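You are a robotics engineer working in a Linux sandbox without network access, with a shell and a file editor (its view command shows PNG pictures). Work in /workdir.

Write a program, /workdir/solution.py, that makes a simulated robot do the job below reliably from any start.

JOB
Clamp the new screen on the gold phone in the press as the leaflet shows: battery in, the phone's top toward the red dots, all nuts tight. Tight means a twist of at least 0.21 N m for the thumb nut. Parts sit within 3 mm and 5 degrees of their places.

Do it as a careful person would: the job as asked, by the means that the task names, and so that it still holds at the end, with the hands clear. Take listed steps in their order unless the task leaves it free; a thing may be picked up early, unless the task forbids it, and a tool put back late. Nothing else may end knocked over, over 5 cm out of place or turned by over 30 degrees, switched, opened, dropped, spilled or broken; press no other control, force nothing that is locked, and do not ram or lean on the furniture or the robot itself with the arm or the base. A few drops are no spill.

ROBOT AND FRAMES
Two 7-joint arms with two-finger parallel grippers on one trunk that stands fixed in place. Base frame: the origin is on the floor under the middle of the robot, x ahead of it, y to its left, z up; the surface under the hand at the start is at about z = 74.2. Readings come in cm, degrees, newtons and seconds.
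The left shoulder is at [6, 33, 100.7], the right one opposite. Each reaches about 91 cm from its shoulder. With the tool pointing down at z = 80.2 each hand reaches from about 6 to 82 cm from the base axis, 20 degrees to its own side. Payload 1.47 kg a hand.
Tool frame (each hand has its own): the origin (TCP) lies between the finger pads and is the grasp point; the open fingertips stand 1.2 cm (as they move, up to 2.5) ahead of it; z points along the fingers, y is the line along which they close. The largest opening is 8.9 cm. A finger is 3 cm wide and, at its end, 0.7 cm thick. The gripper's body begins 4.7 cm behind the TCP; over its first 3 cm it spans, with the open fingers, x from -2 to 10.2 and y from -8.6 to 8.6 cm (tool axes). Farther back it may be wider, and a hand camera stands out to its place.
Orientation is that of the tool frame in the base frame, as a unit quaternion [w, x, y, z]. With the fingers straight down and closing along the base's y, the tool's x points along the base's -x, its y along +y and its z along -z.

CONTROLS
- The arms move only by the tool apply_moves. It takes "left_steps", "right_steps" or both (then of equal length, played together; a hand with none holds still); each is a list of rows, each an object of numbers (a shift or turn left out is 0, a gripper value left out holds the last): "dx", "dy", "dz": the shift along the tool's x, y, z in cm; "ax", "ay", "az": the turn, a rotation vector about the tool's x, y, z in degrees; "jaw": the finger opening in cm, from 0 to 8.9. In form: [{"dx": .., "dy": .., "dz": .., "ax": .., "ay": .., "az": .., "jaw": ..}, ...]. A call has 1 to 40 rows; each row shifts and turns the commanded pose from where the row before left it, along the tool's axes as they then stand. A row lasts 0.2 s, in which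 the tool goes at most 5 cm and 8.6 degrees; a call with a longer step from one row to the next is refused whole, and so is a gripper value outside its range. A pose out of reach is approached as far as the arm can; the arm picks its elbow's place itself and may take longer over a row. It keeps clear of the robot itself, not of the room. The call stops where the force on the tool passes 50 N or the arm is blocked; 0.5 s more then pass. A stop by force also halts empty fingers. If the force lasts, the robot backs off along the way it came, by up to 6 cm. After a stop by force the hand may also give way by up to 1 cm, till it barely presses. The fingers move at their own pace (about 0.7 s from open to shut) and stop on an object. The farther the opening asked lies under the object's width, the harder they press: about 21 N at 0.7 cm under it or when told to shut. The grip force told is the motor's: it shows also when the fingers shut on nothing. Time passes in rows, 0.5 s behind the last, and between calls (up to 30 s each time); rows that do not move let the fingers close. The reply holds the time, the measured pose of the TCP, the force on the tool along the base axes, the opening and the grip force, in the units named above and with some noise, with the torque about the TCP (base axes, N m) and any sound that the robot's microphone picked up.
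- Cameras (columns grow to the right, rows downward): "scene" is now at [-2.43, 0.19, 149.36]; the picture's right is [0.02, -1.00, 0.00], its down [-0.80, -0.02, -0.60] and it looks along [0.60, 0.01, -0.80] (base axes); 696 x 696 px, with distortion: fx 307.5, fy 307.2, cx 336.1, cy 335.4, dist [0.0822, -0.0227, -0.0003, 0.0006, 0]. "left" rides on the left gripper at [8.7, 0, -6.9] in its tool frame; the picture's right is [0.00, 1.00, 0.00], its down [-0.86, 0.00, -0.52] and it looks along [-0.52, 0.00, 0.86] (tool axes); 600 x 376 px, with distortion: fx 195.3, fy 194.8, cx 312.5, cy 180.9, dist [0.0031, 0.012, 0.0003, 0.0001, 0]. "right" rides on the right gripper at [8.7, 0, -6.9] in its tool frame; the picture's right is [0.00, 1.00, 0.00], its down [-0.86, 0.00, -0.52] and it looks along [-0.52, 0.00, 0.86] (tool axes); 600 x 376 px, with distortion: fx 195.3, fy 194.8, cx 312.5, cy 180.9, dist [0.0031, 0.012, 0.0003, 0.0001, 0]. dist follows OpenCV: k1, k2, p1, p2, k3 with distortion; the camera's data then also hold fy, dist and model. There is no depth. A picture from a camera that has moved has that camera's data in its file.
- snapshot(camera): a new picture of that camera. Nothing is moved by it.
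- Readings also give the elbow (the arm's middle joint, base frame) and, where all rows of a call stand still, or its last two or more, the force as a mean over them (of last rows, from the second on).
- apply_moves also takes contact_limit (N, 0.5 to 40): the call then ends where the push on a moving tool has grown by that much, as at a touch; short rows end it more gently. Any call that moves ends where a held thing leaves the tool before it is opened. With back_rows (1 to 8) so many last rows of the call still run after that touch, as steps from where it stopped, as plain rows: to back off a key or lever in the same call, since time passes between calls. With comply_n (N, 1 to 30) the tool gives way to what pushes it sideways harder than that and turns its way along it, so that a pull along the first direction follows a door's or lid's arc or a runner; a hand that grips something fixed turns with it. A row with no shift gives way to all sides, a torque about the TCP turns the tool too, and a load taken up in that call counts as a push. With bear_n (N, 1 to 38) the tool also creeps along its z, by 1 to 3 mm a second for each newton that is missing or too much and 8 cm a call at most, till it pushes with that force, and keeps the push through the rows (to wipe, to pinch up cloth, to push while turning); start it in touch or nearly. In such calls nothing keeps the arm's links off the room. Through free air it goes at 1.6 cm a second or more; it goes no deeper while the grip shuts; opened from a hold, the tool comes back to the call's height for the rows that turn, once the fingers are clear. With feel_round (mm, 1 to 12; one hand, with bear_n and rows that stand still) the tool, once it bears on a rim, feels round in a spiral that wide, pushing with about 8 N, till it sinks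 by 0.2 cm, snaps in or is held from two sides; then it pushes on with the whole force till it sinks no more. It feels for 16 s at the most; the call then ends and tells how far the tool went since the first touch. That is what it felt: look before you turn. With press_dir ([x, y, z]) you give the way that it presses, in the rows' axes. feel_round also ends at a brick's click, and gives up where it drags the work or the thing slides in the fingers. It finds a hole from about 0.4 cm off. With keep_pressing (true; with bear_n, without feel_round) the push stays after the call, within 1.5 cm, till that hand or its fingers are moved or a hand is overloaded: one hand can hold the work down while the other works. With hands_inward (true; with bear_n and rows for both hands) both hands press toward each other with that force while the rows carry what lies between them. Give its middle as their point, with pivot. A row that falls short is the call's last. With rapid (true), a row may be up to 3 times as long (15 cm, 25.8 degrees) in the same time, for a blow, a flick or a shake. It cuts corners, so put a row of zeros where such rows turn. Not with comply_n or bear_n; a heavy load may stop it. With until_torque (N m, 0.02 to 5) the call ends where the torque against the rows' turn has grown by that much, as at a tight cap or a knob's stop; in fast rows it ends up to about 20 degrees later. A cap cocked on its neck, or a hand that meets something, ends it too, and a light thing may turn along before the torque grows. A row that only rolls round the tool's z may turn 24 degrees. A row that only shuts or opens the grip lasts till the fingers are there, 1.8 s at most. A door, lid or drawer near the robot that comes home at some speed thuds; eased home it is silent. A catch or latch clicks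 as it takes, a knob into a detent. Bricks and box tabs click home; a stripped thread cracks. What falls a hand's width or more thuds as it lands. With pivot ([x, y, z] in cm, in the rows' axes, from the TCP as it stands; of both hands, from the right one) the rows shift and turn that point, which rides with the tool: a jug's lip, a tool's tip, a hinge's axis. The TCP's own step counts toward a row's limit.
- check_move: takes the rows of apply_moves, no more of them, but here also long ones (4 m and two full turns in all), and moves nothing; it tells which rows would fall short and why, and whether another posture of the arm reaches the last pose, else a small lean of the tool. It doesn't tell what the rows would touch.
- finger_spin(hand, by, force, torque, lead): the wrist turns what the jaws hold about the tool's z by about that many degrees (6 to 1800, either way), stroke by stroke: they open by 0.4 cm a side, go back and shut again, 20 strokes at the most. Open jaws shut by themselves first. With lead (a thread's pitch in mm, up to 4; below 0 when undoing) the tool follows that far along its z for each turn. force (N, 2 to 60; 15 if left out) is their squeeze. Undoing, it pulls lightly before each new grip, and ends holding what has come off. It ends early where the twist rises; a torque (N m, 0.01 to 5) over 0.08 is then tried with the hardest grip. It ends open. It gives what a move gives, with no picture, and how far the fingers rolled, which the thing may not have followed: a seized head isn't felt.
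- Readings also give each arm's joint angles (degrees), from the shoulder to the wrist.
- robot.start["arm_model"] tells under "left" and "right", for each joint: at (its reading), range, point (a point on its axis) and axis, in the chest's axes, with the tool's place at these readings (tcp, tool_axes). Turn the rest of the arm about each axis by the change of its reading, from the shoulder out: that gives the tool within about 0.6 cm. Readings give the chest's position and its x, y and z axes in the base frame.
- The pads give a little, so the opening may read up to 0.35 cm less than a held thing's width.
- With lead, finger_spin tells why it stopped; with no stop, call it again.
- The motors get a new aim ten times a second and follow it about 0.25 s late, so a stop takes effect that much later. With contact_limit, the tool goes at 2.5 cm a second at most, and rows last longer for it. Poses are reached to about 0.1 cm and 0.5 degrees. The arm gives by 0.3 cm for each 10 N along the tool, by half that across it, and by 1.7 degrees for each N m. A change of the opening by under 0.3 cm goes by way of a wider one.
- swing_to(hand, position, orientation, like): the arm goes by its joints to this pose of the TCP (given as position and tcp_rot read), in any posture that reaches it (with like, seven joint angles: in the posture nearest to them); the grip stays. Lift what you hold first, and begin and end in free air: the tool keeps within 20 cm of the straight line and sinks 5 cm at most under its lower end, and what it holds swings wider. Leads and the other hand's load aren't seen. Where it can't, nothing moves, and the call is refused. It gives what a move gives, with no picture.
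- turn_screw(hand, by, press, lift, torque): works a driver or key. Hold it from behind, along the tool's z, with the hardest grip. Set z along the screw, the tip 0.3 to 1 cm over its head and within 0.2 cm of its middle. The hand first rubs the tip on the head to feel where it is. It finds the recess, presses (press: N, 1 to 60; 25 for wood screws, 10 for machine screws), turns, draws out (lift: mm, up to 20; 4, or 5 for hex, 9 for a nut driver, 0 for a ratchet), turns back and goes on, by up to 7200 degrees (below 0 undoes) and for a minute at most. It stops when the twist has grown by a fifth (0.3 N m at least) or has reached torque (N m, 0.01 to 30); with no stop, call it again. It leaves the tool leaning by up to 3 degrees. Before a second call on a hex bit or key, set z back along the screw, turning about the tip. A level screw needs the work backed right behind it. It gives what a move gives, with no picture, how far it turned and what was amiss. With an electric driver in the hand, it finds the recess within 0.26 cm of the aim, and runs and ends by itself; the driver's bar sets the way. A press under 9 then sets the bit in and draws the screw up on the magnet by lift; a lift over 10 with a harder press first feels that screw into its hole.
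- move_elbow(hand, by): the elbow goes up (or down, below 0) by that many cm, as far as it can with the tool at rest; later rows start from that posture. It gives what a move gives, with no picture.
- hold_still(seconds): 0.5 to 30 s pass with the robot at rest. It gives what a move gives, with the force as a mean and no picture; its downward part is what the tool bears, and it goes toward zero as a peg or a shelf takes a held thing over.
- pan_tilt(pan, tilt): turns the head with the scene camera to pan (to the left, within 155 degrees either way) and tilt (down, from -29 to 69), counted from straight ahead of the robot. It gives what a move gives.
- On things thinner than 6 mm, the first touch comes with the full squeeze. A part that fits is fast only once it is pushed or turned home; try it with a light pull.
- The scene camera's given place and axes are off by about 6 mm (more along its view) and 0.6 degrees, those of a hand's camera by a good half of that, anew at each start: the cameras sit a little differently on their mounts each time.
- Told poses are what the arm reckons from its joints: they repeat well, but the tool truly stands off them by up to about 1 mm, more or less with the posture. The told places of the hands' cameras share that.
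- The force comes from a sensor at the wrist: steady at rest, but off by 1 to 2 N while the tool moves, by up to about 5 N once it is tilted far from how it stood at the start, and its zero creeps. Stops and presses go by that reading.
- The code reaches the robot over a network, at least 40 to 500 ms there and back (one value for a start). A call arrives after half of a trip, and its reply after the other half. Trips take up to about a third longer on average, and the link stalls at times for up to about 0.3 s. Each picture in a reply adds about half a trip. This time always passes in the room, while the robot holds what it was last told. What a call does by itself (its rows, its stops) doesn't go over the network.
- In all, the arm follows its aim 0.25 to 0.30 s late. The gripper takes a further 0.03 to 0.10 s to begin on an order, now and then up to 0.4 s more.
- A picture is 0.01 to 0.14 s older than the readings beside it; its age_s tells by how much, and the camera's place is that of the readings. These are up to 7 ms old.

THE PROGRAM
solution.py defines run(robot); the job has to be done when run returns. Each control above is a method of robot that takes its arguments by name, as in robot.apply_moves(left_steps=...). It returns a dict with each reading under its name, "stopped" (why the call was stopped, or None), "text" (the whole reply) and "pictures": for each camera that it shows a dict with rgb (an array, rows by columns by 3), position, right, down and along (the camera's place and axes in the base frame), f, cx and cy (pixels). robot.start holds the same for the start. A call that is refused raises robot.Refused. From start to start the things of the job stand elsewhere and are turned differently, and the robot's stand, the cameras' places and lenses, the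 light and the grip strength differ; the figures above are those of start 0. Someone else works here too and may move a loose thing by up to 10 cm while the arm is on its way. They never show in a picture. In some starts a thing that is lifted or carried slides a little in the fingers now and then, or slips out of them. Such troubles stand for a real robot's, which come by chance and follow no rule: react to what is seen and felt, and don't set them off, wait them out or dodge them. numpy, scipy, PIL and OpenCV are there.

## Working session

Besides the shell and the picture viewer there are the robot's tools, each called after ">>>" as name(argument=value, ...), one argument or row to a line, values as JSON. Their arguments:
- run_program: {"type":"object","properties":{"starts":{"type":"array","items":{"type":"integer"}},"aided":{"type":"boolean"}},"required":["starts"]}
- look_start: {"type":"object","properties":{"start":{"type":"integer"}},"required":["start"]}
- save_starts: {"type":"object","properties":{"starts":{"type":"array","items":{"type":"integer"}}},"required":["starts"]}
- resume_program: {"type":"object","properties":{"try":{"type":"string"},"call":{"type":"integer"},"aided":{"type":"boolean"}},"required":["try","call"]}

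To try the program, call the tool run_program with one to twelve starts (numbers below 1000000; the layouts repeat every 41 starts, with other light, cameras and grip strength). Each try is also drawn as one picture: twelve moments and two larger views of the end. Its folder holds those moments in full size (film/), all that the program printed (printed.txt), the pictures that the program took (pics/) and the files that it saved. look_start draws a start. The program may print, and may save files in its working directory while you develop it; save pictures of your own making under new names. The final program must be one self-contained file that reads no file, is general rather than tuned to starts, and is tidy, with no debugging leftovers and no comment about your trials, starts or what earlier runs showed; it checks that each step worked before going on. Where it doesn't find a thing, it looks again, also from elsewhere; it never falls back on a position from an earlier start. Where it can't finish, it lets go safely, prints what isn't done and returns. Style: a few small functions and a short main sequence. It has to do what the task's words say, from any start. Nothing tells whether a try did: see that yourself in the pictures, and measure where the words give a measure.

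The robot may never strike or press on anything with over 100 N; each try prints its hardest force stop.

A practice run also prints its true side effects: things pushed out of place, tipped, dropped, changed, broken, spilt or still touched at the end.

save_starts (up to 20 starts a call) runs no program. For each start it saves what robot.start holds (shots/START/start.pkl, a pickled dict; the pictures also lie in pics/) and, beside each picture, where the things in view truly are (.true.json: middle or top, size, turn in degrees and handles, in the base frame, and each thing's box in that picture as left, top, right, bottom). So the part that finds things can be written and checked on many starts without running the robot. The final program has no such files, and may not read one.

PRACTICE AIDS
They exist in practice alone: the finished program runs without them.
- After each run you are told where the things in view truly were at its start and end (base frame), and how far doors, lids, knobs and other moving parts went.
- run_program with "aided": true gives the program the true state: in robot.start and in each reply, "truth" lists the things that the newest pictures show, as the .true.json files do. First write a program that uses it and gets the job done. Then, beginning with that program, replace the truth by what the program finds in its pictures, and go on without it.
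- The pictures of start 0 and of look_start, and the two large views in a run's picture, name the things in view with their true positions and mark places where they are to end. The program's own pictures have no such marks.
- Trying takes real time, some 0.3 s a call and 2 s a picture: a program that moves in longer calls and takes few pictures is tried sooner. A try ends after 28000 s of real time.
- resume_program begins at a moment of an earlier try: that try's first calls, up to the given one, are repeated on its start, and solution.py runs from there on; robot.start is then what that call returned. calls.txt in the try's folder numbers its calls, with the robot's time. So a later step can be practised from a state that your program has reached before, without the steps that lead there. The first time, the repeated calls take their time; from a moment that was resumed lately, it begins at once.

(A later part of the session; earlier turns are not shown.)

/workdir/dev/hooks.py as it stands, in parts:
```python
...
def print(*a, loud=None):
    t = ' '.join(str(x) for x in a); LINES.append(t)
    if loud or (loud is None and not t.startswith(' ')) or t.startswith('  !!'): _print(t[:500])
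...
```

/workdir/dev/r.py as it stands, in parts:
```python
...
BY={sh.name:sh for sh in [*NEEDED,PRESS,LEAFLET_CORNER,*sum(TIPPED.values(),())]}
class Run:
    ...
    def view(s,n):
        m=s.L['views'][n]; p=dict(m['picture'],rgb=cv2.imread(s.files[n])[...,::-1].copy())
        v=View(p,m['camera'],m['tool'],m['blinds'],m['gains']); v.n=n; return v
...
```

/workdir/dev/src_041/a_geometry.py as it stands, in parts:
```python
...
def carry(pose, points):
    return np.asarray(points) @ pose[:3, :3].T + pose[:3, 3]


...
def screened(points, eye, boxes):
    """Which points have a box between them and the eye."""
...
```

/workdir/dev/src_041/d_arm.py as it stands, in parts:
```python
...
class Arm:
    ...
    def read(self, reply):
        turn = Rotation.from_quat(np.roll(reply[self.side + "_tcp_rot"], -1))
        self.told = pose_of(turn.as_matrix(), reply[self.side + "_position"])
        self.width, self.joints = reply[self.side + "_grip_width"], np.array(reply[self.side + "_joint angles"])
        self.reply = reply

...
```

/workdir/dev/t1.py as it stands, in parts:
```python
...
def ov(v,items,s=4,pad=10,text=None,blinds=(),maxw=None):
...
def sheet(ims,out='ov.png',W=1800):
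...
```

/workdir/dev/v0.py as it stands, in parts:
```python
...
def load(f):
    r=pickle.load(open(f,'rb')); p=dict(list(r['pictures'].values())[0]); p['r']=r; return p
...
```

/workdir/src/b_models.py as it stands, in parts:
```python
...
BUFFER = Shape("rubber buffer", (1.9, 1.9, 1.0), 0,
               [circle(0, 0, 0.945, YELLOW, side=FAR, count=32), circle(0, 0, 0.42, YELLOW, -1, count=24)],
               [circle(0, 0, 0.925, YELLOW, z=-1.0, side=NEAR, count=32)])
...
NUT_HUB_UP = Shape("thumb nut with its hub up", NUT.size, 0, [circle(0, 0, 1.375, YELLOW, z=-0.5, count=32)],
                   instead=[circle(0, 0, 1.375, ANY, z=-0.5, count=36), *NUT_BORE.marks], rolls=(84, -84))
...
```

>>> run_program(
  starts=[43,82,85,87,88,90,94,95,97,98,100,101],
)

```text
start 43: the program ran to its end; ended at 1603 s after 640 calls; force stops 0; side effects: none; picture: runs/041_start43/film.png
truly, at the start (base frame, cm): end stop middle [51.8, -17.6, 75.3], turned -40.0 degrees; end stop middle [46.3, 3.0, 75.1], turned -126.0 degrees; silicone pad middle [53.3, 17.4, 75.7], turned -99.0 degrees; silicone pad middle [69.1, 14.9, 75.7], turned -99.0 degrees; open phone middle [54.7, 26.3, 75.7], turned -99.0 degrees; flat battery pack middle [56.1, 35.1, 75.6], turned -99.0 degrees; new screen middle [70.5, 23.8, 75.6], turned -99.0 degrees; press plate middle [71.9, 32.7, 76.0], turned -99.0 degrees; clamp bar middle [37.8, -20.5, 74.6], turned -8.0 degrees; clamp bar middle [74.8, -9.5, 74.8], turned -80.0 degrees; rubber buffer middle [51.2, -33.6, 74.7], turned 173.0 degrees; rubber buffer middle [56.6, -35.3, 74.7], turned 8.0 degrees; rubber buffer middle [56.3, -26.5, 74.7], turned 117.0 degrees; rubber buffer middle [35.2, -26.5, 74.5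], turned 135.0 degrees; thumb nut middle [64.7, -28.4, 74.9], turned 77.0 degrees; thumb nut middle [60.9, -14.4, 74.9], turned 37.0 degrees
truly, at the end (base frame, cm): end stop middle [56.2, -0.5, 76.5], turned 90.0 degrees; end stop middle [69.9, -0.5, 76.5], turned -90.0 degrees; press plate middle [63.1, -0.4, 77.8], turned -90.0 degrees; clamp bar middle [59.1, -0.4, 78.9], turned 89.0 degrees; clamp bar middle [66.8, -0.5, 78.9], turned -90.0 degrees; rubber buffer middle [59.2, -5.2, 80.0], turned -175.0 degrees; rubber buffer middle [66.9, -5.3, 80.0], turned 25.0 degrees; rubber buffer middle [66.8, 4.4, 80.0], turned 22.0 degrees; rubber buffer middle [59.1, 4.4, 80.0], turned 158.0 degrees; thumb nut middle [59.2, -5.3, 81.2], turned 177.0 degrees; thumb nut middle [66.8, 4.3, 81.2], turned 138.0 degrees; thumb nut middle [66.8, -5.3, 81.2], turned -1.0 degrees; thumb nut middle [59.2, 4.3, 81.2], turned 147.0 degrees; green mended phone middle [55.0, -49.0, 82.2], turned -180.0 degrees; parts board middle [62.6, 25.0, 74.8], turned -99.0 degrees; purple mended phone middle [59.0, -49.0, 82.2], turned -180.0 degrees
Trying again: stopped in row 10 (right hand): the held thing left the tool; the commanded pose is now the measured one
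 found thumb nut [ 15.96 -28.64   0.37  -2.76   0.  ] 0.99 call 577
end call 640 real 2084

start 82: the program ran to its end; ended at 1783 s after 612 calls; force stops 0; side effects: none; picture: runs/041_start82/film.png
truly, at the start (base frame, cm): end stop middle [44.5, -17.6, 75.3], turned 128.0 degrees; end stop middle [61.4, -27.9, 75.3], turned 56.0 degrees; silicone pad middle [52.6, 19.8, 75.7], turned -88.0 degrees; silicone pad middle [68.6, 20.4, 75.7], turned -88.0 degrees; open phone middle [52.3, 28.8, 75.8], turned -88.0 degrees; flat battery pack middle [51.9, 37.8, 75.7], turned -88.0 degrees; new screen middle [68.3, 29.4, 75.6], turned -88.0 degrees; press plate middle [67.9, 38.4, 76.0], turned -88.0 degrees; clamp bar middle [51.1, -9.4, 74.8], turned -177.0 degrees; clamp bar middle [62.8, -14.1, 74.8], turned -83.0 degrees; rubber buffer middle [42.5, -26.9, 74.5], turned -136.0 degrees; rubber buffer middle [39.5, 3.3, 74.5], turned -31.0 degrees; rubber buffer middle [49.2, -3.0, 74.7], turned 153.0 degrees; rubber buffer middle [54.6, -23.3, 74.7], turned 118.0 degrees; thumb nut middle [81.6, -24.0, 74.7], turned 103.0 degrees; thumb nut middle [74.4, 4.6, 74.9], turned 148.0 degrees
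truly, at the end (base frame, cm): end stop middle [64.9, 4.5, 76.5], turned -90.0 degrees; end stop middle [51.1, 4.5, 76.5], turned 90.0 degrees; silicone pad middle [58.1, 4.5, 75.6], turned -90.0 degrees; silicone pad middle [58.1, 4.5, 77.1], turned -90.0 degrees; open phone middle [58.1, 4.5, 76.2], turned -90.0 degrees; new screen middle [58.1, 4.5, 76.7], turned -90.0 degrees; press plate middle [57.9, 4.5, 77.8], turned -90.0 degrees; clamp bar middle [61.8, 4.6, 78.9], turned -90.0 degrees; clamp bar middle [54.2, 4.6, 78.9], turned -90.0 degrees; rubber buffer middle [54.2, 9.3, 80.0], turned -123.0 degrees; rubber buffer middle [54.2, -0.3, 80.0], turned -2.0 degrees; rubber buffer middle [61.9, 9.3, 80.0], turned 89.0 degrees; rubber buffer middle [61.9, -0.3, 80.0], turned 130.0 degrees; thumb nut middle [54.2, 9.3, 81.2], turned -124.0 degrees; thumb nut middle [61.8, 9.3, 81.2], turned -137.0 degrees; thumb nut middle [54.2, -0.3, 81.2], turned -101.0 degrees
end call 612 real 2148

start 85: the program ran to its end; ended at 1813 s after 642 calls; force stops 0; side effects: none; picture: runs/041_start85/film.png
truly, at the start (base frame, cm): end stop middle [58.1, -26.6, 75.3], turned -102.0 degrees; end stop middle [44.1, -4.0, 75.3], turned -170.0 degrees; silicone pad middle [54.4, 11.4, 75.7], turned -92.0 degrees; silicone pad middle [70.4, 10.9, 75.7], turned -92.0 degrees; open phone middle [54.7, 20.4, 75.8], turned -92.0 degrees; flat battery pack middle [55.0, 29.4, 75.7], turned -92.0 degrees; new screen middle [70.7, 19.9, 75.6], turned -92.0 degrees; press plate middle [71.0, 28.9, 76.0], turned -92.0 degrees; clamp bar middle [77.6, -46.5, 74.8], turned -6.0 degrees; clamp bar middle [70.5, -21.6, 74.8], turned -83.0 degrees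; rubber buffer middle [46.9, -29.0, 74.7], turned -70.0 degrees; rubber buffer middle [52.2, -15.2, 74.7], turned -17.0 degrees; rubber buffer middle [45.4, -15.0, 74.7], turned -134.0 degrees; rubber buffer middle [83.5, -32.4, 74.5], turned 80.0 degrees; thumb nut middle [35.6, -14.8, 74.7], turned 81.0 degrees; thumb nut middle [65.2, -44.4, 74.9], turned -161.0 degrees
truly, at the end (base frame, cm): end stop middle [51.1, -5.5, 76.5], turned 90.0 degrees; end stop middle [64.9, -5.5, 76.5], turned -90.0 degrees; press plate middle [58.1, -5.5, 77.8], turned -90.0 degrees; clamp bar middle [54.2, -5.4, 78.9], turned 90.0 degrees; clamp bar middle [61.8, -5.6, 78.9], turned 90.0 degrees; rubber buffer middle [61.8, -10.4, 80.0], turned -53.0 degrees; thumb nut middle [54.2, -10.3, 81.2], turned 166.0 degrees; thumb nut middle [54.2, -0.7, 81.2], turned -135.0 degrees; thumb nut middle [61.8, -0.7, 81.2], turned -100.0 degrees; thumb nut middle [61.8, -10.3, 81.2], turned 114.0 degrees; green mended phone middle [50.0, -54.0, 82.2], turned -180.0 degrees; purple mended phone middle [54.0, -54.0, 82.2], turned -180.0 degrees; parts board middle [62.7, 20.2, 74.8], turned -92.0 degrees; red mended phone middle [58.0, -54.0, 82.2], turned -180.0 degrees; blue mended phone middle [62.0, -54.0, 82.2], turned -180.0 degrees; phone stand middle [58.0, -54.0, 75.9], turned -90.0 degrees
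  !! insert: the rubber buffer has moved in the fingers
Trying again: the rubber buffer has moved in the fingers
 found rubber buffer [ -9.73 -14.91   0.05 -10.58   0.  ] 0.92 call 349
end call 642 real 2134

start 87: the program ran to its end; ended at 1777 s after 692 calls; force stops 0; side effects: none; picture: runs/041_start87/film.png
truly, at the start (base frame, cm): end stop middle [48.8, -21.0, 75.3], turned -157.0 degrees; end stop middle [45.7, -10.7, 75.1], turned 27.0 degrees; silicone pad middle [50.7, 15.1, 75.7], turned -79.0 degrees; silicone pad middle [66.3, 18.3, 75.7], turned -78.0 degrees; open phone middle [48.9, 23.9, 75.7], turned -79.0 degrees; flat battery pack middle [47.1, 32.7, 75.6], turned -78.0 degrees; new screen middle [64.5, 27.1, 75.6], turned -78.0 degrees; press plate middle [62.8, 35.9, 76.0], turned -78.0 degrees; clamp bar middle [62.6, -18.5, 74.8], turned 98.0 degrees; clamp bar middle [71.6, -31.3, 74.8], turned 35.0 degrees; rubber buffer middle [43.7, -35.6, 74.5], turned 149.0 degrees; rubber buffer middle [84.4, -31.3, 74.5], turned 45.0 degrees; rubber buffer middle [52.3, 7.9, 74.7], turned -28.0 degrees; rubber buffer middle [79.7, -13.2, 74.7], turned 5.0 degrees; thumb nut middle [55.9, -9.2, 74.9], turned 99.0 degrees; thumb nut middle [70.3, -17.6, 74.9], turned -21.0 degrees
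truly, at the end (base frame, cm): end stop middle [56.2, -0.5, 76.5], turned 90.0 degrees; end stop middle [69.9, -0.5, 76.5], turned -90.0 degrees; silicone pad middle [63.0, -0.5, 77.1], turned -90.0 degrees; press plate middle [63.0, -0.5, 77.8], turned -90.0 degrees; clamp bar middle [66.8, -0.4, 78.9], turned -90.0 degrees; clamp bar middle [59.2, -0.4, 78.9], turned 90.0 degrees; rubber buffer middle [59.1, 4.4, 80.0], turned 171.0 degrees; rubber buffer middle [66.8, -5.3, 80.0], turned 30.0 degrees; rubber buffer middle [66.8, 4.2, 80.0], turned -36.0 degrees; rubber buffer middle [59.2, -5.2, 80.0], turned 21.0 degrees; thumb nut middle [59.2, -5.3, 81.2], turned 110.0 degrees; thumb nut middle [66.8, -5.3, 81.2], turned 67.0 degrees; thumb nut middle [59.2, 4.3, 81.2], turned 127.0 degrees; thumb nut middle [66.8, 4.3, 81.2], turned 91.0 degrees; green mended phone middle [55.0, -49.0, 82.2], turned -180.0 degrees; purple mended phone middle [59.0, -49.0, 82.2], turned -180.0 degrees
Trying again: the silicone pad does not sit right
 found silicone pad [ 0.07 -0.09  0.47  0.04  0.  ] 0.99 call 172
  !! take: the held thing has left the fingers
Trying again: the held thing has left the fingers
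  !! look_for: stopped in row 1 (left hand): the held thing left the tool; the commanded pose is now the measured one
Trying again: stopped in row 1 (left hand): the held thing left the tool; the commanded pose is now the measured one
 found phone [-14.05  24.39   0.59  11.23   0.  ] 0.85 call 191
  !! insert: stopped in row 3 (left hand): the held thing left the tool; the commanded pose is now the measured one
Trying again: stopped in row 3 (left hand): the held thing left the tool; the commanded pose is now the measured one
 found battery [-0.45 -0.98  1.3   0.77  4.02] 0.88 call 229
Trying again: stopped in row 8 (right hand): the held thing left the tool; the commanded pose is now the measured one
 found rubber buffer [ 18.91 -29.89  -0.07   7.56   0.  ] 0.96 call 412
Trying again: stopped in row 20 (right hand): the held thing left the tool; the commanded pose is now the measured one
 found thumb nut [  2.41 -18.47   0.35   0.     0.  ] 1.0 call 642
end call 692 real 2142

start 88: the program ran to its end; ended at 1641 s after 701 calls; force stops 0; side effects: none; picture: runs/041_start88/film.png
truly, at the start (base frame, cm): end stop middle [51.9, -19.2, 75.3], turned -87.0 degrees; end stop middle [62.5, -22.5, 75.3], turned -21.0 degrees; silicone pad middle [42.3, 29.7, 75.6], turned -83.0 degrees; silicone pad middle [58.2, 31.5, 75.7], turned -83.0 degrees; open phone middle [41.3, 38.6, 75.7], turned -83.0 degrees; flat battery pack middle [40.3, 47.6, 75.6], turned -83.0 degrees; new screen middle [57.2, 40.5, 75.6], turned -83.0 degrees; press plate middle [56.1, 49.4, 76.0], turned -83.0 degrees; clamp bar middle [66.3, 2.6, 74.8], turned -125.0 degrees; clamp bar middle [27.9, 0.3, 74.6], turned -109.0 degrees; rubber buffer middle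 [41.3, 9.9, 74.5], turned 112.0 degrees; rubber buffer middle [57.1, -3.3, 74.7], turned 138.0 degrees; rubber buffer middle [42.6, -8.5, 74.5], turned -127.0 degrees; rubber buffer middle [43.7, 2.8, 74.5], turned 142.0 degrees; thumb nut middle [67.1, -11.5, 74.9], turned 165.0 degrees; thumb nut middle [59.2, -9.6, 74.9], turned 33.0 degrees
truly, at the end (base frame, cm): end stop middle [64.8, 14.5, 76.5], turned -90.0 degrees; end stop middle [51.2, 14.5, 76.5], turned 90.0 degrees; press plate middle [58.0, 14.5, 77.8], turned -90.0 degrees; clamp bar middle [61.9, 14.4, 78.9], turned 90.0 degrees; clamp bar middle [54.3, 14.5, 78.9], turned -90.0 degrees; rubber buffer middle [61.7, 9.8, 80.0], turned 134.0 degrees; rubber buffer middle [54.2, 19.3, 80.0], turned 151.0 degrees; rubber buffer middle [54.3, 9.8, 80.0], turned 117.0 degrees; thumb nut middle [61.8, 9.7, 81.2], turned -110.0 degrees; thumb nut middle [54.2, 9.7, 81.2], turned 106.0 degrees; thumb nut middle [61.8, 19.3, 81.2], turned -169.0 degrees; thumb nut middle [54.2, 19.3, 81.2], turned -63.0 degrees; green mended phone middle [50.0, -34.0, 82.2], turned -180.0 degrees; purple mended phone middle [54.0, -34.0, 82.2], turned -180.0 degrees; parts board middle [49.2, 39.6, 74.8], turned -83.0 degrees; red mended phone middle [58.0, -34.0, 82.2], turned -180.0 degrees
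  !! insert: stopped in row 10 (right hand): the held thing left the tool; the commanded pose is now the measured one
Trying again: stopped in row 10 (right hand): the held thing left the tool; the commanded pose is now the measured one
 found end stop [   2.1   -28.74    1.09 -174.46    0.  ] 0.97 call 139
  !! insert: stopped in row 11 (left hand): the held thing left the tool; the commanded pose is now the measured one
Trying again: stopped in row 11 (left hand): the held thing left the tool; the commanded pose is now the measured one
 found phone [-10.34  15.44   0.74   5.77   8.82] 0.83 call 211
  !! take: the rubber buffer is not where it was seen
Trying again: the rubber buffer is not where it was seen
 found rubber buffer [-17.85 -10.28  -0.29  -0.28   0.  ] 0.93 call 401
end call 701 real 2068

start 90: the program ran to its end; ended at 1653 s after 673 calls; force stops 0; side effects: none; picture: runs/041_start90/film.png
truly, at the start (base frame, cm): end stop middle [39.4, -0.1, 75.1], turned 43.0 degrees; end stop middle [62.9, -33.3, 75.3], turned -173.0 degrees; silicone pad middle [55.1, 16.5, 75.7], turned -66.0 degrees; silicone pad middle [69.7, 22.9, 75.7], turned -66.0 degrees; open phone middle [51.5, 24.7, 75.8], turned -66.0 degrees; flat battery pack middle [47.8, 33.0, 75.6], turned -66.0 degrees; new screen middle [66.1, 31.2, 75.6], turned -66.0 degrees; press plate middle [62.5, 39.4, 75.9], turned -66.0 degrees; clamp bar middle [40.8, -23.8, 74.6], turned -111.0 degrees; clamp bar middle [78.7, -34.2, 74.8], turned -162.0 degrees; rubber buffer middle [40.6, -7.3, 74.5], turned -180.0 degrees; rubber buffer middle [61.6, -26.5, 74.7], turned 139.0 degrees; rubber buffer middle [48.6, -27.5, 74.5], turned -176.0 degrees; rubber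 buffer middle [49.9, -13.5, 74.6], turned -56.0 degrees; thumb nut middle [71.1, -3.6, 74.9], turned -22.0 degrees; thumb nut middle [76.7, -4.0, 74.9], turned 37.0 degrees
truly, at the end (base frame, cm): end stop middle [69.9, 4.5, 76.5], turned -90.0 degrees; end stop middle [56.2, 4.5, 76.5], turned 90.0 degrees; silicone pad middle [63.0, 4.5, 77.1], turned -90.0 degrees; press plate middle [63.0, 4.6, 77.8], turned -90.0 degrees; clamp bar middle [66.8, 4.5, 78.9], turned 90.0 degrees; clamp bar middle [59.2, 4.6, 78.9], turned -90.0 degrees; rubber buffer middle [59.2, -0.3, 80.0], turned 177.0 degrees; rubber buffer middle [66.8, -0.2, 80.0], turned 156.0 degrees; rubber buffer middle [59.1, 9.4, 80.0], turned -159.0 degrees; rubber buffer middle [66.8, 9.3, 80.0], turned -65.0 degrees; thumb nut middle [66.8, 9.3, 81.2], turned 7.0 degrees; thumb nut middle [59.2, 9.3, 81.2], turned -178.0 degrees; thumb nut middle [59.2, -0.3, 81.2], turned -167.0 degrees; thumb nut middle [66.8, -0.3, 81.2], turned 127.0 degrees; green mended phone middle [55.0, -44.0, 82.2], turned -180.0 degrees; purple mended phone middle [59.0, -44.0, 82.2], turned -180.0 degrees
  !! take: the end stop is not where it was seen
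Trying again: the end stop is not where it was seen
 found end stop [ -5.83 -37.14   1.08  -4.4    6.1 ] 0.99 call 115
  !! insert: the rubber buffer has moved in the fingers
Trying again: the rubber buffer has moved in the fingers
 found rubber buffer [ -9.92 -15.26  -0.22   0.11   0.  ] 1.0 call 353
end call 673 real 2099

start 94: the program ran to its end; ended at 1764 s after 608 calls; force stops 0; side effects: none; picture: runs/041_start94/film.png
truly, at the start (base frame, cm): end stop middle [49.1, -2.4, 75.3], turned 77.0 degrees; end stop middle [42.3, -24.7, 75.3], turned 175.0 degrees; silicone pad middle [46.9, 22.0, 75.7], turned -80.0 degrees; silicone pad middle [62.6, 24.8, 75.7], turned -80.0 degrees; open phone middle [45.3, 30.9, 75.7], turned -80.0 degrees; flat battery pack middle [43.7, 39.7, 75.6], turned -80.0 degrees; new screen middle [61.0, 33.6, 75.6], turned -80.0 degrees; press plate middle [59.5, 42.5, 76.0], turned -80.0 degrees; clamp bar middle [78.7, -20.7, 74.8], turned -159.0 degrees; clamp bar middle [65.8, -5.9, 74.8], turned -58.0 degrees; rubber buffer middle [41.4, 5.7, 74.5], turned 143.0 degrees; rubber buffer middle [88.8, -18.7, 74.5], turned 119.0 degrees; rubber buffer middle [55.8, -3.7, 74.7], turned -136.0 degrees; rubber buffer middle [59.0, -20.1, 74.7], turned 150.0 degrees; thumb nut middle [71.8, 6.5, 74.9], turned -133.0 degrees; thumb nut middle [38.9, -7.7, 74.7], turned 3.0 degrees
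truly, at the end (base frame, cm): end stop middle [64.9, 9.5, 76.5], turned -90.0 degrees; end stop middle [51.2, 9.5, 76.5], turned 90.0 degrees; press plate middle [58.1, 9.5, 77.8], turned -90.0 degrees; clamp bar middle [54.2, 9.6, 78.9], turned -90.0 degrees; clamp bar middle [61.8, 9.5, 78.9], turned 90.0 degrees; rubber buffer middle [54.2, 4.8, 80.0], turned 143.0 degrees; rubber buffer middle [54.2, 14.3, 80.0], turned -172.0 degrees; rubber buffer middle [61.8, 14.4, 80.0], turned -127.0 degrees; rubber buffer middle [61.8, 4.8, 80.0], turned 166.0 degrees; thumb nut middle [61.8, 14.3, 81.2], turned -18.0 degrees; thumb nut middle [54.2, 4.7, 81.2], turned 92.0 degrees; thumb nut middle [61.8, 4.7, 81.2], turned 94.0 degrees; thumb nut middle [54.2, 14.3, 81.2], turned -36.0 degrees; green mended phone middle [50.0, -39.0, 82.2], turned -180.0 degrees; purple mended phone middle [54.0, -39.0, 82.2], turned -180.0 degrees; parts board middle [53.2, 32.3, 74.8], turned -80.0 degrees
end call 608 real 2157

start 95: the program ran to its end; ended at 1519 s after 589 calls; force stops 0; side effects: none; picture: runs/041_start95/film.png
truly, at the start (base frame, cm): end stop middle [45.8, -14.8, 75.3], turned 156.0 degrees; end stop middle [55.2, -19.0, 75.3], turned -70.0 degrees; silicone pad middle [54.1, 14.8, 75.8], turned -81.0 degrees; silicone pad middle [69.9, 17.4, 75.8], turned -81.0 degrees; open phone middle [52.6, 23.7, 75.9], turned -81.0 degrees; flat battery pack middle [51.1, 32.6, 75.7], turned -81.0 degrees; new screen middle [68.4, 26.3, 75.6], turned -81.0 degrees; press plate middle [66.9, 35.2, 75.9], turned -81.0 degrees; clamp bar middle [65.8, -21.5, 74.8], turned -105.0 degrees; clamp bar middle [85.5, -30.4, 74.6],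 turned 1.0 degrees; rubber buffer middle [74.3, -9.5, 74.7], turned -140.0 degrees; rubber buffer middle [34.0, -11.7, 74.5], turned 1.0 degrees; rubber buffer middle [45.7, -30.4, 74.7], turned -70.0 degrees; rubber buffer middle [71.4, -24.5, 74.7], turned 49.0 degrees; thumb nut middle [66.5, -31.4, 74.9], turned 114.0 degrees; thumb nut middle [40.2, -28.0, 74.7], turned 136.0 degrees
truly, at the end (base frame, cm): end stop middle [51.1, -0.5, 76.5], turned 90.0 degrees; end stop middle [64.9, -0.5, 76.5], turned -90.0 degrees; silicone pad middle [58.0, -0.5, 75.6], turned -90.0 degrees; silicone pad middle [58.1, -0.5, 77.1], turned -90.0 degrees; open phone middle [58.0, -0.5, 76.2], turned -90.0 degrees; press plate middle [58.0, -0.5, 77.8], turned -90.0 degrees; clamp bar middle [61.8, -0.4, 78.9], turned -91.0 degrees; clamp bar middle [54.2, -0.5, 78.9], turned 91.0 degrees; rubber buffer middle [54.2, -5.3, 80.0], turned -3.0 degrees; rubber buffer middle [54.1, 4.2, 80.0], turned -53.0 degrees; thumb nut middle [61.8, -5.3, 81.2], turned -147.0 degrees; thumb nut middle [54.2, 4.3, 81.2], turned -123.0 degrees; thumb nut middle [61.8, 4.3, 81.2], turned -125.0 degrees; thumb nut middle [54.2, -5.3, 81.2], turned 157.0 degrees; green mended phone middle [50.0, -49.0, 82.2], turned -180.0 degrees; purple mended phone middle [54.0, -49.0, 82.2], turned -180.0 degrees
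end call 589 real 1840

start 97: the program ran to its end; ended at 1938 s after 701 calls; force stops 0; side effects: none; picture: runs/041_start97/film.png
truly, at the start (base frame, cm): end stop middle [61.1, -5.3, 75.3], turned 169.0 degrees; end stop middle [81.7, -15.5, 75.3], turned 7.0 degrees; silicone pad middle [53.9, 23.2, 75.7], turned -88.0 degrees; silicone pad middle [69.9, 23.8, 75.7], turned -88.0 degrees; open phone middle [53.6, 32.2, 75.7], turned -88.0 degrees; flat battery pack middle [53.3, 41.2, 75.6], turned -88.0 degrees; new screen middle [69.5, 32.8, 75.6], turned -88.0 degrees; press plate middle [69.2, 41.8, 76.0], turned -88.0 degrees; clamp bar middle [38.8, -7.6, 74.6], turned -96.0 degrees; clamp bar middle [54.4, -19.6, 74.8], turned 33.0 degrees; rubber buffer middle [45.3, 6.7, 74.5], turned -43.0 degrees; rubber buffer middle [74.8, 6.7, 74.7], turned 124.0 degrees; rubber buffer middle [75.7, -28.5, 74.6], turned 155.0 degrees; rubber buffer middle [47.6, -1.9, 74.5], turned -179.0 degrees; thumb nut middle [67.1, -15.9, 74.9], turned -4.0 degrees; thumb nut middle [77.4, -9.4, 74.9], turned -78.0 degrees
truly, at the end (base frame, cm): end stop middle [69.9, 9.5, 76.5], turned -90.0 degrees; end stop middle [56.2, 9.5, 76.5], turned 90.0 degrees; press plate middle [63.0, 9.5, 77.8], turned -90.0 degrees; clamp bar middle [59.3, 9.5, 78.9], turned -90.0 degrees; clamp bar middle [66.8, 9.5, 78.9], turned -90.0 degrees; rubber buffer middle [59.1, 14.4, 80.0], turned 98.0 degrees; rubber buffer middle [59.3, 4.7, 80.0], turned 175.0 degrees; thumb nut middle [59.2, 14.3, 81.2], turned 82.0 degrees; thumb nut middle [66.8, 4.7, 81.2], turned -171.0 degrees; thumb nut middle [66.8, 14.3, 81.2], turned -167.0 degrees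; thumb nut middle [59.2, 4.7, 81.2], turned -161.0 degrees; green mended phone middle [55.0, -39.0, 82.2], turned -180.0 degrees; purple mended phone middle [59.0, -39.0, 82.2], turned -180.0 degrees; parts board middle [61.6, 32.5, 74.8], turned -88.0 degrees; red mended phone middle [63.0, -39.0, 82.2], turned -180.0 degrees; blue mended phone middle [67.0, -39.0, 82.2], turned -180.0 degrees
  !! insert: stopped in row 10 (right hand): the held thing left the tool; the commanded pose is now the measured one
Trying again: stopped in row 10 (right hand): the held thing left the tool; the commanded pose is now the measured one
 found rubber buffer [ 10.27 -31.74  -0.21  -0.88   0.  ] 0.9 call 418
  !! insert: stopped in row 13 (left hand): the held thing left the tool; the commanded pose is now the measured one
Trying again: stopped in row 13 (left hand): the held thing left the tool; the commanded pose is now the measured one
 found thumb nut [ -2.71 -10.65   0.36   2.67   0.  ] 1.0 call 587
end call 701 real 2376

start 98: the program ran to its end; ended at 1647 s after 646 calls; force stops 0; side effects: none; picture: runs/041_start98/film.png
truly, at the start (base frame, cm): end stop middle [38.6, -20.2, 75.1], turned 124.0 degrees; end stop middle [59.0, -9.1, 75.3], turned 166.0 degrees; silicone pad middle [54.9, 22.8, 75.8], turned -104.0 degrees; silicone pad middle [70.4, 18.9, 75.8], turned -104.0 degrees; open phone middle [57.1, 31.6, 75.8], turned -104.0 degrees; flat battery pack middle [59.3, 40.3, 75.7], turned -104.0 degrees; new screen middle [72.6, 27.6, 75.6], turned -104.0 degrees; press plate middle [74.8, 36.4, 76.0], turned -104.0 degrees; clamp bar middle [61.0, -32.6, 74.8], turned -16.0 degrees; clamp bar middle [47.9, 0.0, 74.6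], turned -78.0 degrees; rubber buffer middle [58.4, -3.5, 74.7], turned -12.0 degrees; rubber buffer middle [78.9, -21.3, 74.7], turned -21.0 degrees; rubber buffer middle [67.4, -6.2, 74.7], turned -67.0 degrees; rubber buffer middle [54.8, -15.8, 74.7], turned -49.0 degrees; thumb nut middle [76.5, -12.3, 74.9], turned 16.0 degrees; thumb nut middle [62.7, -17.7, 74.9], turned 18.0 degrees
truly, at the end (base frame, cm): end stop middle [56.1, 4.5, 76.5], turned 90.0 degrees; end stop middle [69.9, 4.5, 76.5], turned -90.0 degrees; press plate middle [63.0, 4.5, 77.8], turned -90.0 degrees; clamp bar middle [59.1, 4.4, 78.9], turned 91.0 degrees; clamp bar middle [66.8, 4.5, 78.9], turned -90.0 degrees; rubber buffer middle [66.8, 9.4, 80.0], turned 53.0 degrees; rubber buffer middle [59.2, 9.3, 80.0], turned -6.0 degrees; rubber buffer middle [59.2, -0.3, 80.0], turned -97.0 degrees; rubber buffer middle [66.9, -0.4, 80.0], turned -50.0 degrees; thumb nut middle [66.8, 9.3, 81.2], turned 116.0 degrees; thumb nut middle [59.2, -0.3, 81.2], turned 119.0 degrees; thumb nut middle [66.8, -0.3, 81.2], turned -73.0 degrees; thumb nut middle [59.2, 9.3, 81.2], turned -140.0 degrees; green mended phone middle [55.0, -44.0, 82.2], turned -180.0 degrees; purple mended phone middle [59.0, -44.0, 82.2], turned -180.0 degrees; parts board middle [64.8, 29.6, 74.8], turned -104.0 degrees
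  !! take: the clamp bar is not where it was seen
Trying again: the clamp bar is not where it was seen
 found clamp bar [-16.45   2.19  -0.33 -78.11   8.25] 0.93 call 271
end call 646 real 2040

start 100: the program ran to its end; ended at 951 s after 497 calls; force stops 0; side effects: none; picture: runs/041_start100/film.png
truly, at the start (base frame, cm): end stop middle [74.3, -31.0, 75.3], turned -5.0 degrees; end stop middle [38.1, 3.8, 75.1], turned 137.0 degrees; silicone pad middle [52.5, 22.0, 75.8], turned -96.0 degrees; silicone pad middle [68.4, 20.2, 75.8], turned -96.0 degrees; open phone middle [53.5, 30.9, 75.8], turned -96.0 degrees; flat battery pack middle [54.5, 39.9, 75.7], turned -96.0 degrees; new screen middle [69.4, 29.2, 75.6], turned -96.0 degrees; press plate middle [70.4, 38.1, 76.0], turned -96.0 degrees; clamp bar middle [56.0, -27.3, 74.8], turned -13.0 degrees; clamp bar middle [68.7, -11.9, 74.8], turned -109.0 degrees; rubber buffer middle [71.8, -24.3, 74.7], turned -44.0 degrees; rubber buffer middle [53.3, -3.3, 74.7], turned 35.0 degrees; rubber buffer middle [71.1, 0.6, 74.7], turned -34.0 degrees; rubber buffer middle [47.8, 5.4, 74.7], turned 113.0 degrees; thumb nut middle [51.6, -34.9, 74.9], turned -121.0 degrees; thumb nut middle [34.2, -8.3, 74.7], turned 0.0 degrees
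truly, at the end (base frame, cm): end stop middle [51.1, 4.5, 76.5], turned 90.0 degrees; end stop middle [64.9, 4.5, 76.5], turned -90.0 degrees; press plate middle [58.1, 4.5, 77.8], turned -90.0 degrees; clamp bar middle [54.1, 4.6, 78.9], turned 90.0 degrees; clamp bar middle [61.8, 4.5, 78.9], turned -90.0 degrees; rubber buffer middle [71.8, -24.3, 74.7], turned -44.0 degrees; rubber buffer middle [53.3, -3.3, 74.7], turned 35.0 degrees; rubber buffer middle [61.7, 9.3, 80.0], turned -36.0 degrees; rubber buffer middle [47.8, 5.4, 74.7], turned 113.0 degrees; thumb nut middle [51.6, -34.9, 74.9], turned -121.0 degrees; thumb nut middle [34.2, -8.3, 74.7], turned 0.0 degrees; thumb nut middle [47.8, -6.3, 74.9], turned -164.0 degrees; thumb nut middle [73.0, 8.4, 74.9], turned -137.0 degrees; green mended phone middle [50.0, -44.0, 82.2], turned -180.0 degrees; purple mended phone middle [54.0, -44.0, 82.2], turned -180.0 degrees; parts board middle [61.5, 30.1, 74.8], turned -96.0 degrees
ld thing left the tool; the commanded pose is now the measured one
Trying again: stopped in row 16 (left hand): the held thing left the tool; the commanded pose is now the measured one
 found battery [-0.07 -0.87  1.3   1.47  0.  ] 0.94 call 219
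  !! take: the rubber buffer is not where it was seen
Trying again: the rubber buffer is not where it was seen
 found rubber buffer [-4.65 -7.74 -0.11 -0.08  0.  ] 0.79 call 375
  !! take: the rubber buffer is not where it was seen
Trying again: the rubber buffer is not where it was seen
 found rubber buffer [-4.63 -7.74 -0.01  0.15  0.  ] 0.76 call 386
  !! take: the rubber buffer is not where it was seen
Trying again: the rubber buffer is not where it was seen
 found rubber buffer [-4.64 -7.75 -0.03 -0.04  0.  ] 0.8 call 398
  !! take: the rubber buffer is not where it was seen
Trying again: the rubber buffer is not where it was seen
 found rubber buffer [-4.62 -7.76 -0.09 -0.04  0.  ] 0.79 call 410
  !! take: the rubber buffer is not where it was seen
Trying again: the rubber buffer is not where it was seen
 found rubber buffer [-4.59 -7.76 -0.    0.14  0.  ] 0.79 call 422
  !! take: the rubber buffer is not where it was seen
Trying again: the rubber buffer is not where it was seen
 found rubber buffer [-4.65 -7.76 -0.09 -0.02  0.  ] 0.78 call 434
  !! take: the rubber buffer is not where it was seen
Trying again: the rubber buffer is not where it was seen
 found rubber buffer [-4.64 -7.75  0.03 -0.03  0.  ] 0.78 call 445
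  !! take: the rubber buffer is not where it was seen
Trying again: the rubber buffer is not where it was seen
 found rubber buffer [-4.65 -7.75  0.06 -0.17  0.  ] 0.73 call 456
  !! take: the rubber buffer is not where it was seen
Trying again: the rubber buffer is not where it was seen
 found rubber buffer [-4.63 -7.75 -0.02 -0.02  0.  ] 0.79 call 467
  !! take: the rubber buffer is not where it was seen
Trying again: the rubber buffer is not where it was seen
 found rubber buffer [-4.63 -7.75 -0.04 -0.06  0.  ] 0.77 call 478
  !! take: the rubber buffer is not where it was seen
Trying again: the rubber buffer is not where it was seen
 found rubber buffer [-4.66 -7.75 -0.03 -0.13  0.  ] 0.78 call 490
  !! take: the rubber buffer is not where it was seen
Trying again: the rubber buffer is not where it was seen
The job is not done: the rubber buffer is not in place. Not yet in place: rubber buffer, rubber buffer, rubber buffer, thumb nut, thumb nut, thumb nut, thumb nut.
end call 497 real 1188

start 101: the program ran to its end; ended at 1524 s after 638 calls; force stops 0; side effects: none; picture: runs/041_start101/film.png
truly, at the start (base frame, cm): end stop middle [56.0, -8.5, 75.3], turned -43.0 degrees; end stop middle [61.9, -28.1, 75.3], turned -8.0 degrees; silicone pad middle [45.0, 21.7, 75.7], turned -109.0 degrees; silicone pad middle [60.1, 16.4, 75.7], turned -109.0 degrees; open phone middle [47.9, 30.2, 75.8], turned -109.0 degrees; flat battery pack middle [50.9, 38.7, 75.7], turned -109.0 degrees; new screen middle [63.0, 24.9, 75.6], turned -109.0 degrees; press plate middle [66.0, 33.4, 76.0], turned -109.0 degrees; clamp bar middle [64.7, -15.4, 74.8], turned -88.0 degrees; clamp bar middle [71.6, -17.6, 74.8], turned -92.0 degrees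; rubber buffer middle [71.3, -3.8, 74.7], turned -33.0 degrees; rubber buffer middle [58.1, -34.1, 74.7], turned -47.0 degrees; rubber buffer middle [38.5, -2.2, 74.5], turned 18.0 degrees; rubber buffer middle [86.6, -21.8, 74.5], turned 163.0 degrees; thumb nut middle [52.5, -20.3, 74.9], turned -157.0 degrees; thumb nut middle [65.4, -4.4, 74.9], turned 122.0 degrees
truly, at the end (base frame, cm): end stop middle [64.9, 4.5, 76.5], turned -90.0 degrees; end stop middle [51.2, 4.5, 76.5], turned 90.0 degrees; press plate middle [58.0, 4.5, 77.8], turned -90.0 degrees; clamp bar middle [61.8, 4.6, 78.9], turned -90.0 degrees; clamp bar middle [54.2, 4.6, 78.9], turned -90.0 degrees; rubber buffer middle [61.8, 9.4, 80.0], turned -35.0 degrees; rubber buffer middle [54.2, 9.3, 80.0], turned -123.0 degrees; rubber buffer middle [54.2, -0.2, 80.0], turned 19.0 degrees; rubber buffer middle [61.8, -0.2, 80.0], turned -148.0 degrees; thumb nut middle [61.8, -0.3, 81.2], turned -57.0 degrees; thumb nut middle [54.2, -0.3, 81.2], turned 117.0 degrees; thumb nut middle [54.2, 9.3, 81.2], turned -165.0 degrees; thumb nut middle [61.8, 9.3, 81.2], turned -154.0 degrees; green mended phone middle [50.0, -44.0, 82.2], turned -180.0 degrees; purple mended phone middle [54.0, -44.0, 82.2], turned -180.0 degrees; parts board middle [55.5, 27.5, 74.8], turned -109.0 degrees
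  !! take: the thumb nut is not where it was seen
Trying again: the thumb nut is not where it was seen
 found thumb nut [17.23 11.74  0.12 -0.8   0.  ] 1.0 call 449
end call 638 real 1841
```

```bash
cd /workdir; grep -n "plan rubber\|find_again" runs/041_start100/log.txt | sed -n '/rubber/p' | cut -c1-170 | head -14; python - <<'E'
exec(open('/workdir/dev/r.py').read().split("if __name__")[0])
R=Run('41_100')
fs=[f for f in R.fits if f['who']=='find_again' and f['shape']=='rubber buffer'][2:6]
ims=[]
for f in fs[:2]:
    v=R.view(f['views'][-1]); im=v.picture['rgb'][...,::-1].copy(); ims.append(im)
sheet(ims,out='ov2.png')
sheet([ov(R.view(f['views'][-1]),[(BUFFER,f['pose'])],maxw=330,text=f"{f['views'][-1]} {f['q']:.2f}",blinds=list(f['blinds'])) for f in fs])
E
```

```text
416:  plan rubber buffer [13.21 -3.98 -0.32  0.  ] left yaw 345 tilt 8 open 3.5 -> [3.8 4.8 5.1 0. ] True
422:    best find_again [344] rubber buffer q0.96 [13.1  -3.95 -0.14 -0.    0.48] d[-0.11  0.04  0.18] [ 0.1  0.5 -0. ]
425:    best find_again [344, 347] rubber buffer q0.98 [13.14 -3.96 -0.07 -0.01  1.01] d[ 0.04 -0.01  0.06] [ 0.  1. -0.]
445:  plan rubber buffer [-4.6  -7.65 -0.32 -0.  ] right yaw 90 tilt 0 open 3.5 -> [ -3.8  -4.8   5.1 -75. ] True
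452:    best find_again [368] rubber buffer q0.00 [-4.6  -7.65 -0.32 -0.    0.  ] d[0. 0. 0.] [ 0. -0.  0.]
461:  plan rubber buffer [-4.65 -7.74 -0.11 -0.08] right yaw 90 tilt 0 open 3.5 -> [ -3.8  -4.8   5.1 -75. ] True
466:    best find_again [380] rubber buffer q0.00 [-4.65 -7.74 -0.11 -0.08  0.  ] d[0. 0. 0.] [0. 0. 0.]
474:  plan rubber buffer [-4.63 -7.74 -0.01  0.15] right yaw 90 tilt 0 open 3.5 -> [ -3.8  -4.8   5.1 -75. ] True
479:    best find_again [391] rubber buffer q0.00 [-4.63 -7.74 -0.01  0.15  0.  ] d[-0. -0.  0.] [ 0.  0. -0.]
488:  plan rubber buffer [-4.64 -7.75 -0.03 -0.04] right yaw 90 tilt 0 open 3.5 -> [ -3.8  -4.8   5.1 -75. ] True
493:    best find_again [403] rubber buffer q0.00 [-4.64 -7.75 -0.03 -0.04  0.  ] d[0. 0. 0.] [ 0.  0. -0.]
502:  plan rubber buffer [-4.62 -7.76 -0.09 -0.04] right yaw 90 tilt 0 open 3.5 -> [ -3.8  -4.8   5.1 -75. ] True
507:    best find_again [415] rubber buffer q0.00 [-4.62 -7.76 -0.09 -0.04  0.  ] d[0. 0. 0.] [ 0.  0. -0.]
516:  plan rubber buffer [-4.59 -7.76 -0.    0.14] right yaw 90 tilt 0 open 3.5 -> [ -3.8  -4.8   5.1 -75. ] True
```

View /workdir/ov.png

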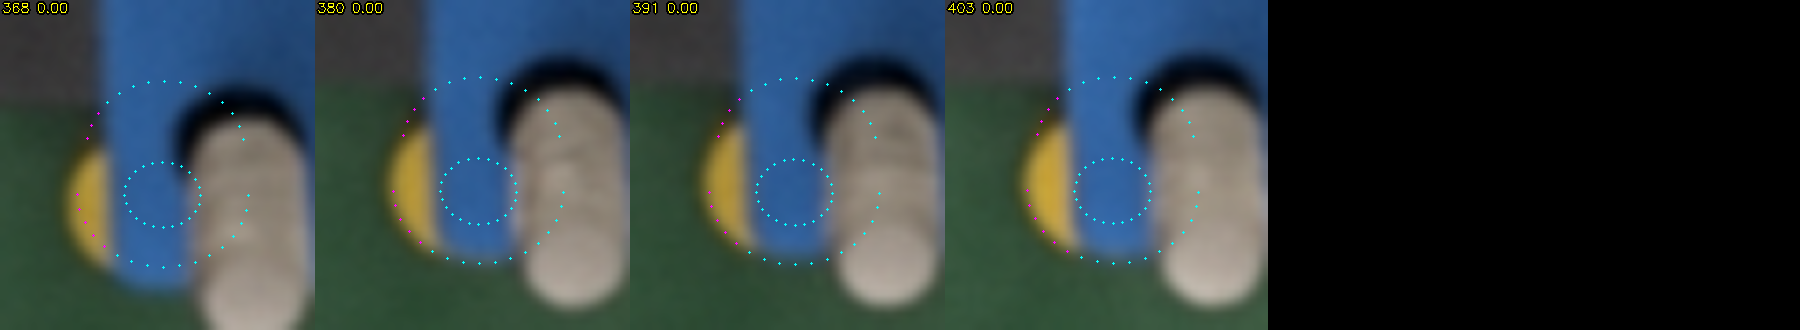

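View /workdir/ov2.png

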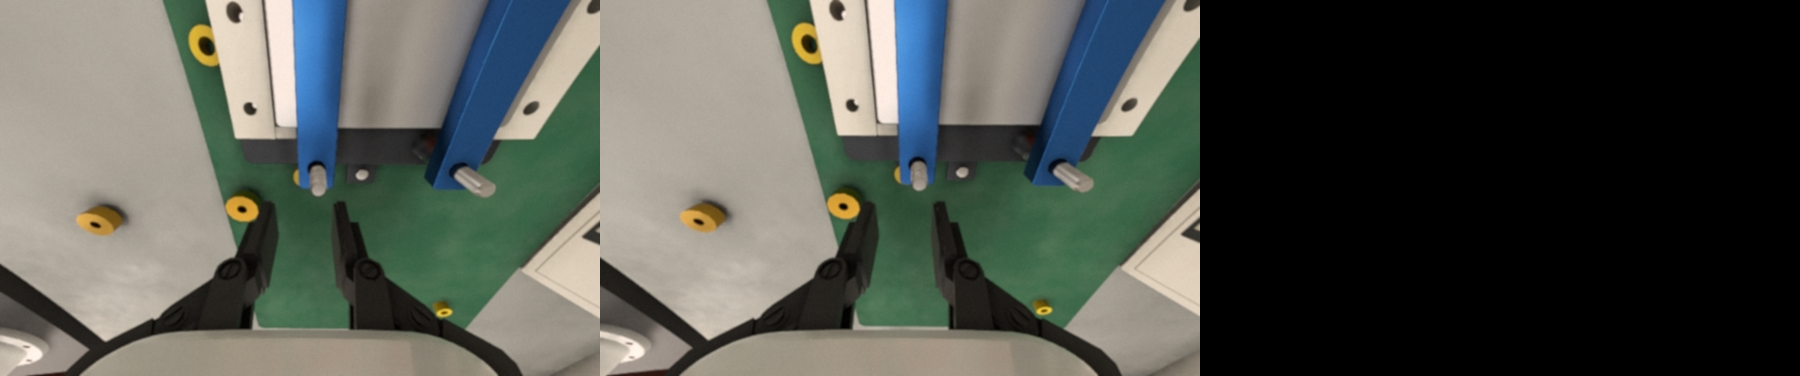

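```bash
cd /workdir && cat > dev/t19.py <<'E'
"""hidden share in the first close look"""
exec(open('dev/r.py').read().split("if __name__")[0])
rows=[]
for d in sorted(glob.glob('runs/041_*')+glob.glob('runs/038_*')):
    L=pickle.load(open(d+'/log.pkl','rb'))
    for f in L['fits']:
        if f['who']=='find_again' and len(f['views'])==1:
            v=L['views'][f['views'][0]]; sh=BY.get(f['shape']) or NUT_HUB_UP
            eye=carry(v['tool'],(8.7,0,-6.9))
            rows.append((round(screened(carry(f['guess'],sh.points),eye,f['blinds']).mean(),2),round(f['q'],2),d[5:],f['shape'],f['views'][0]))
rows.sort(reverse=True); print(len(rows))
for r in rows[10:34]: print(*r)
print(sorted(round(r[1],2) for r in rows if r[1]<0.75))
E
python dev/t19.py
```

```text
520
0.61 0.0 041_start100 rubber buffer 450
0.59 0.0 041_start100 rubber buffer 461
0.2 0.93 038_start55 rubber buffer 337
0.1 0.86 041_start82 rubber buffer 312
0.02 1.0 038_start58 silicone pad 241
0.0 1.0 041_start98 thumb nut 532
0.0 1.0 041_start98 thumb nut 485
0.0 1.0 041_start98 thumb nut 420
0.0 1.0 041_start98 silicone pad 221
0.0 1.0 041_start98 silicone pad 131
0.0 1.0 041_start98 screen 200
0.0 1.0 041_start98 end stop 109
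0.0 1.0 041_start98 clamp bar 302
0.0 1.0 041_start98 battery 170
0.0 1.0 041_start97 thumb nut 643
0.0 1.0 041_start97 thumb nut 594
0.0 1.0 041_start97 thumb nut 548
0.0 1.0 041_start97 thumb nut 506
0.0 1.0 041_start97 thumb nut 459
0.0 1.0 041_start97 thumb nut 446
0.0 1.0 041_start97 silicone pad 221
0.0 1.0 041_start97 silicone pad 133
0.0 1.0 041_start97 screen 199
0.0 1.0 041_start97 end stop 108
[0.0, 0.0, 0.0, 0.0, 0.0, 0.0, 0.0, 0.0, 0.0, 0.0, 0.0, 0.0, 0.0, 0.0, 0.0, 0.0, np.float64(0.32), np.float64(0.36), np.float64(0.36), np.float64(0.36), np.float64(0.36), np.float64(0.36), np.float64(0.36), np.float64(0.38), np.float64(0.39), np.float64(0.5), np.float64(0.5), np.float64(0.58), np.float64(0.58), np.float64(0.62), np.float64(0.64), np.float64(0.66), np.float64(0.66), np.float64(0.68), np.float64(0.71), np.float64(0.72), np.float64(0.72), np.float64(0.74), np.float64(0.74), np.float64(0.74), np.float64(0.74)]
```

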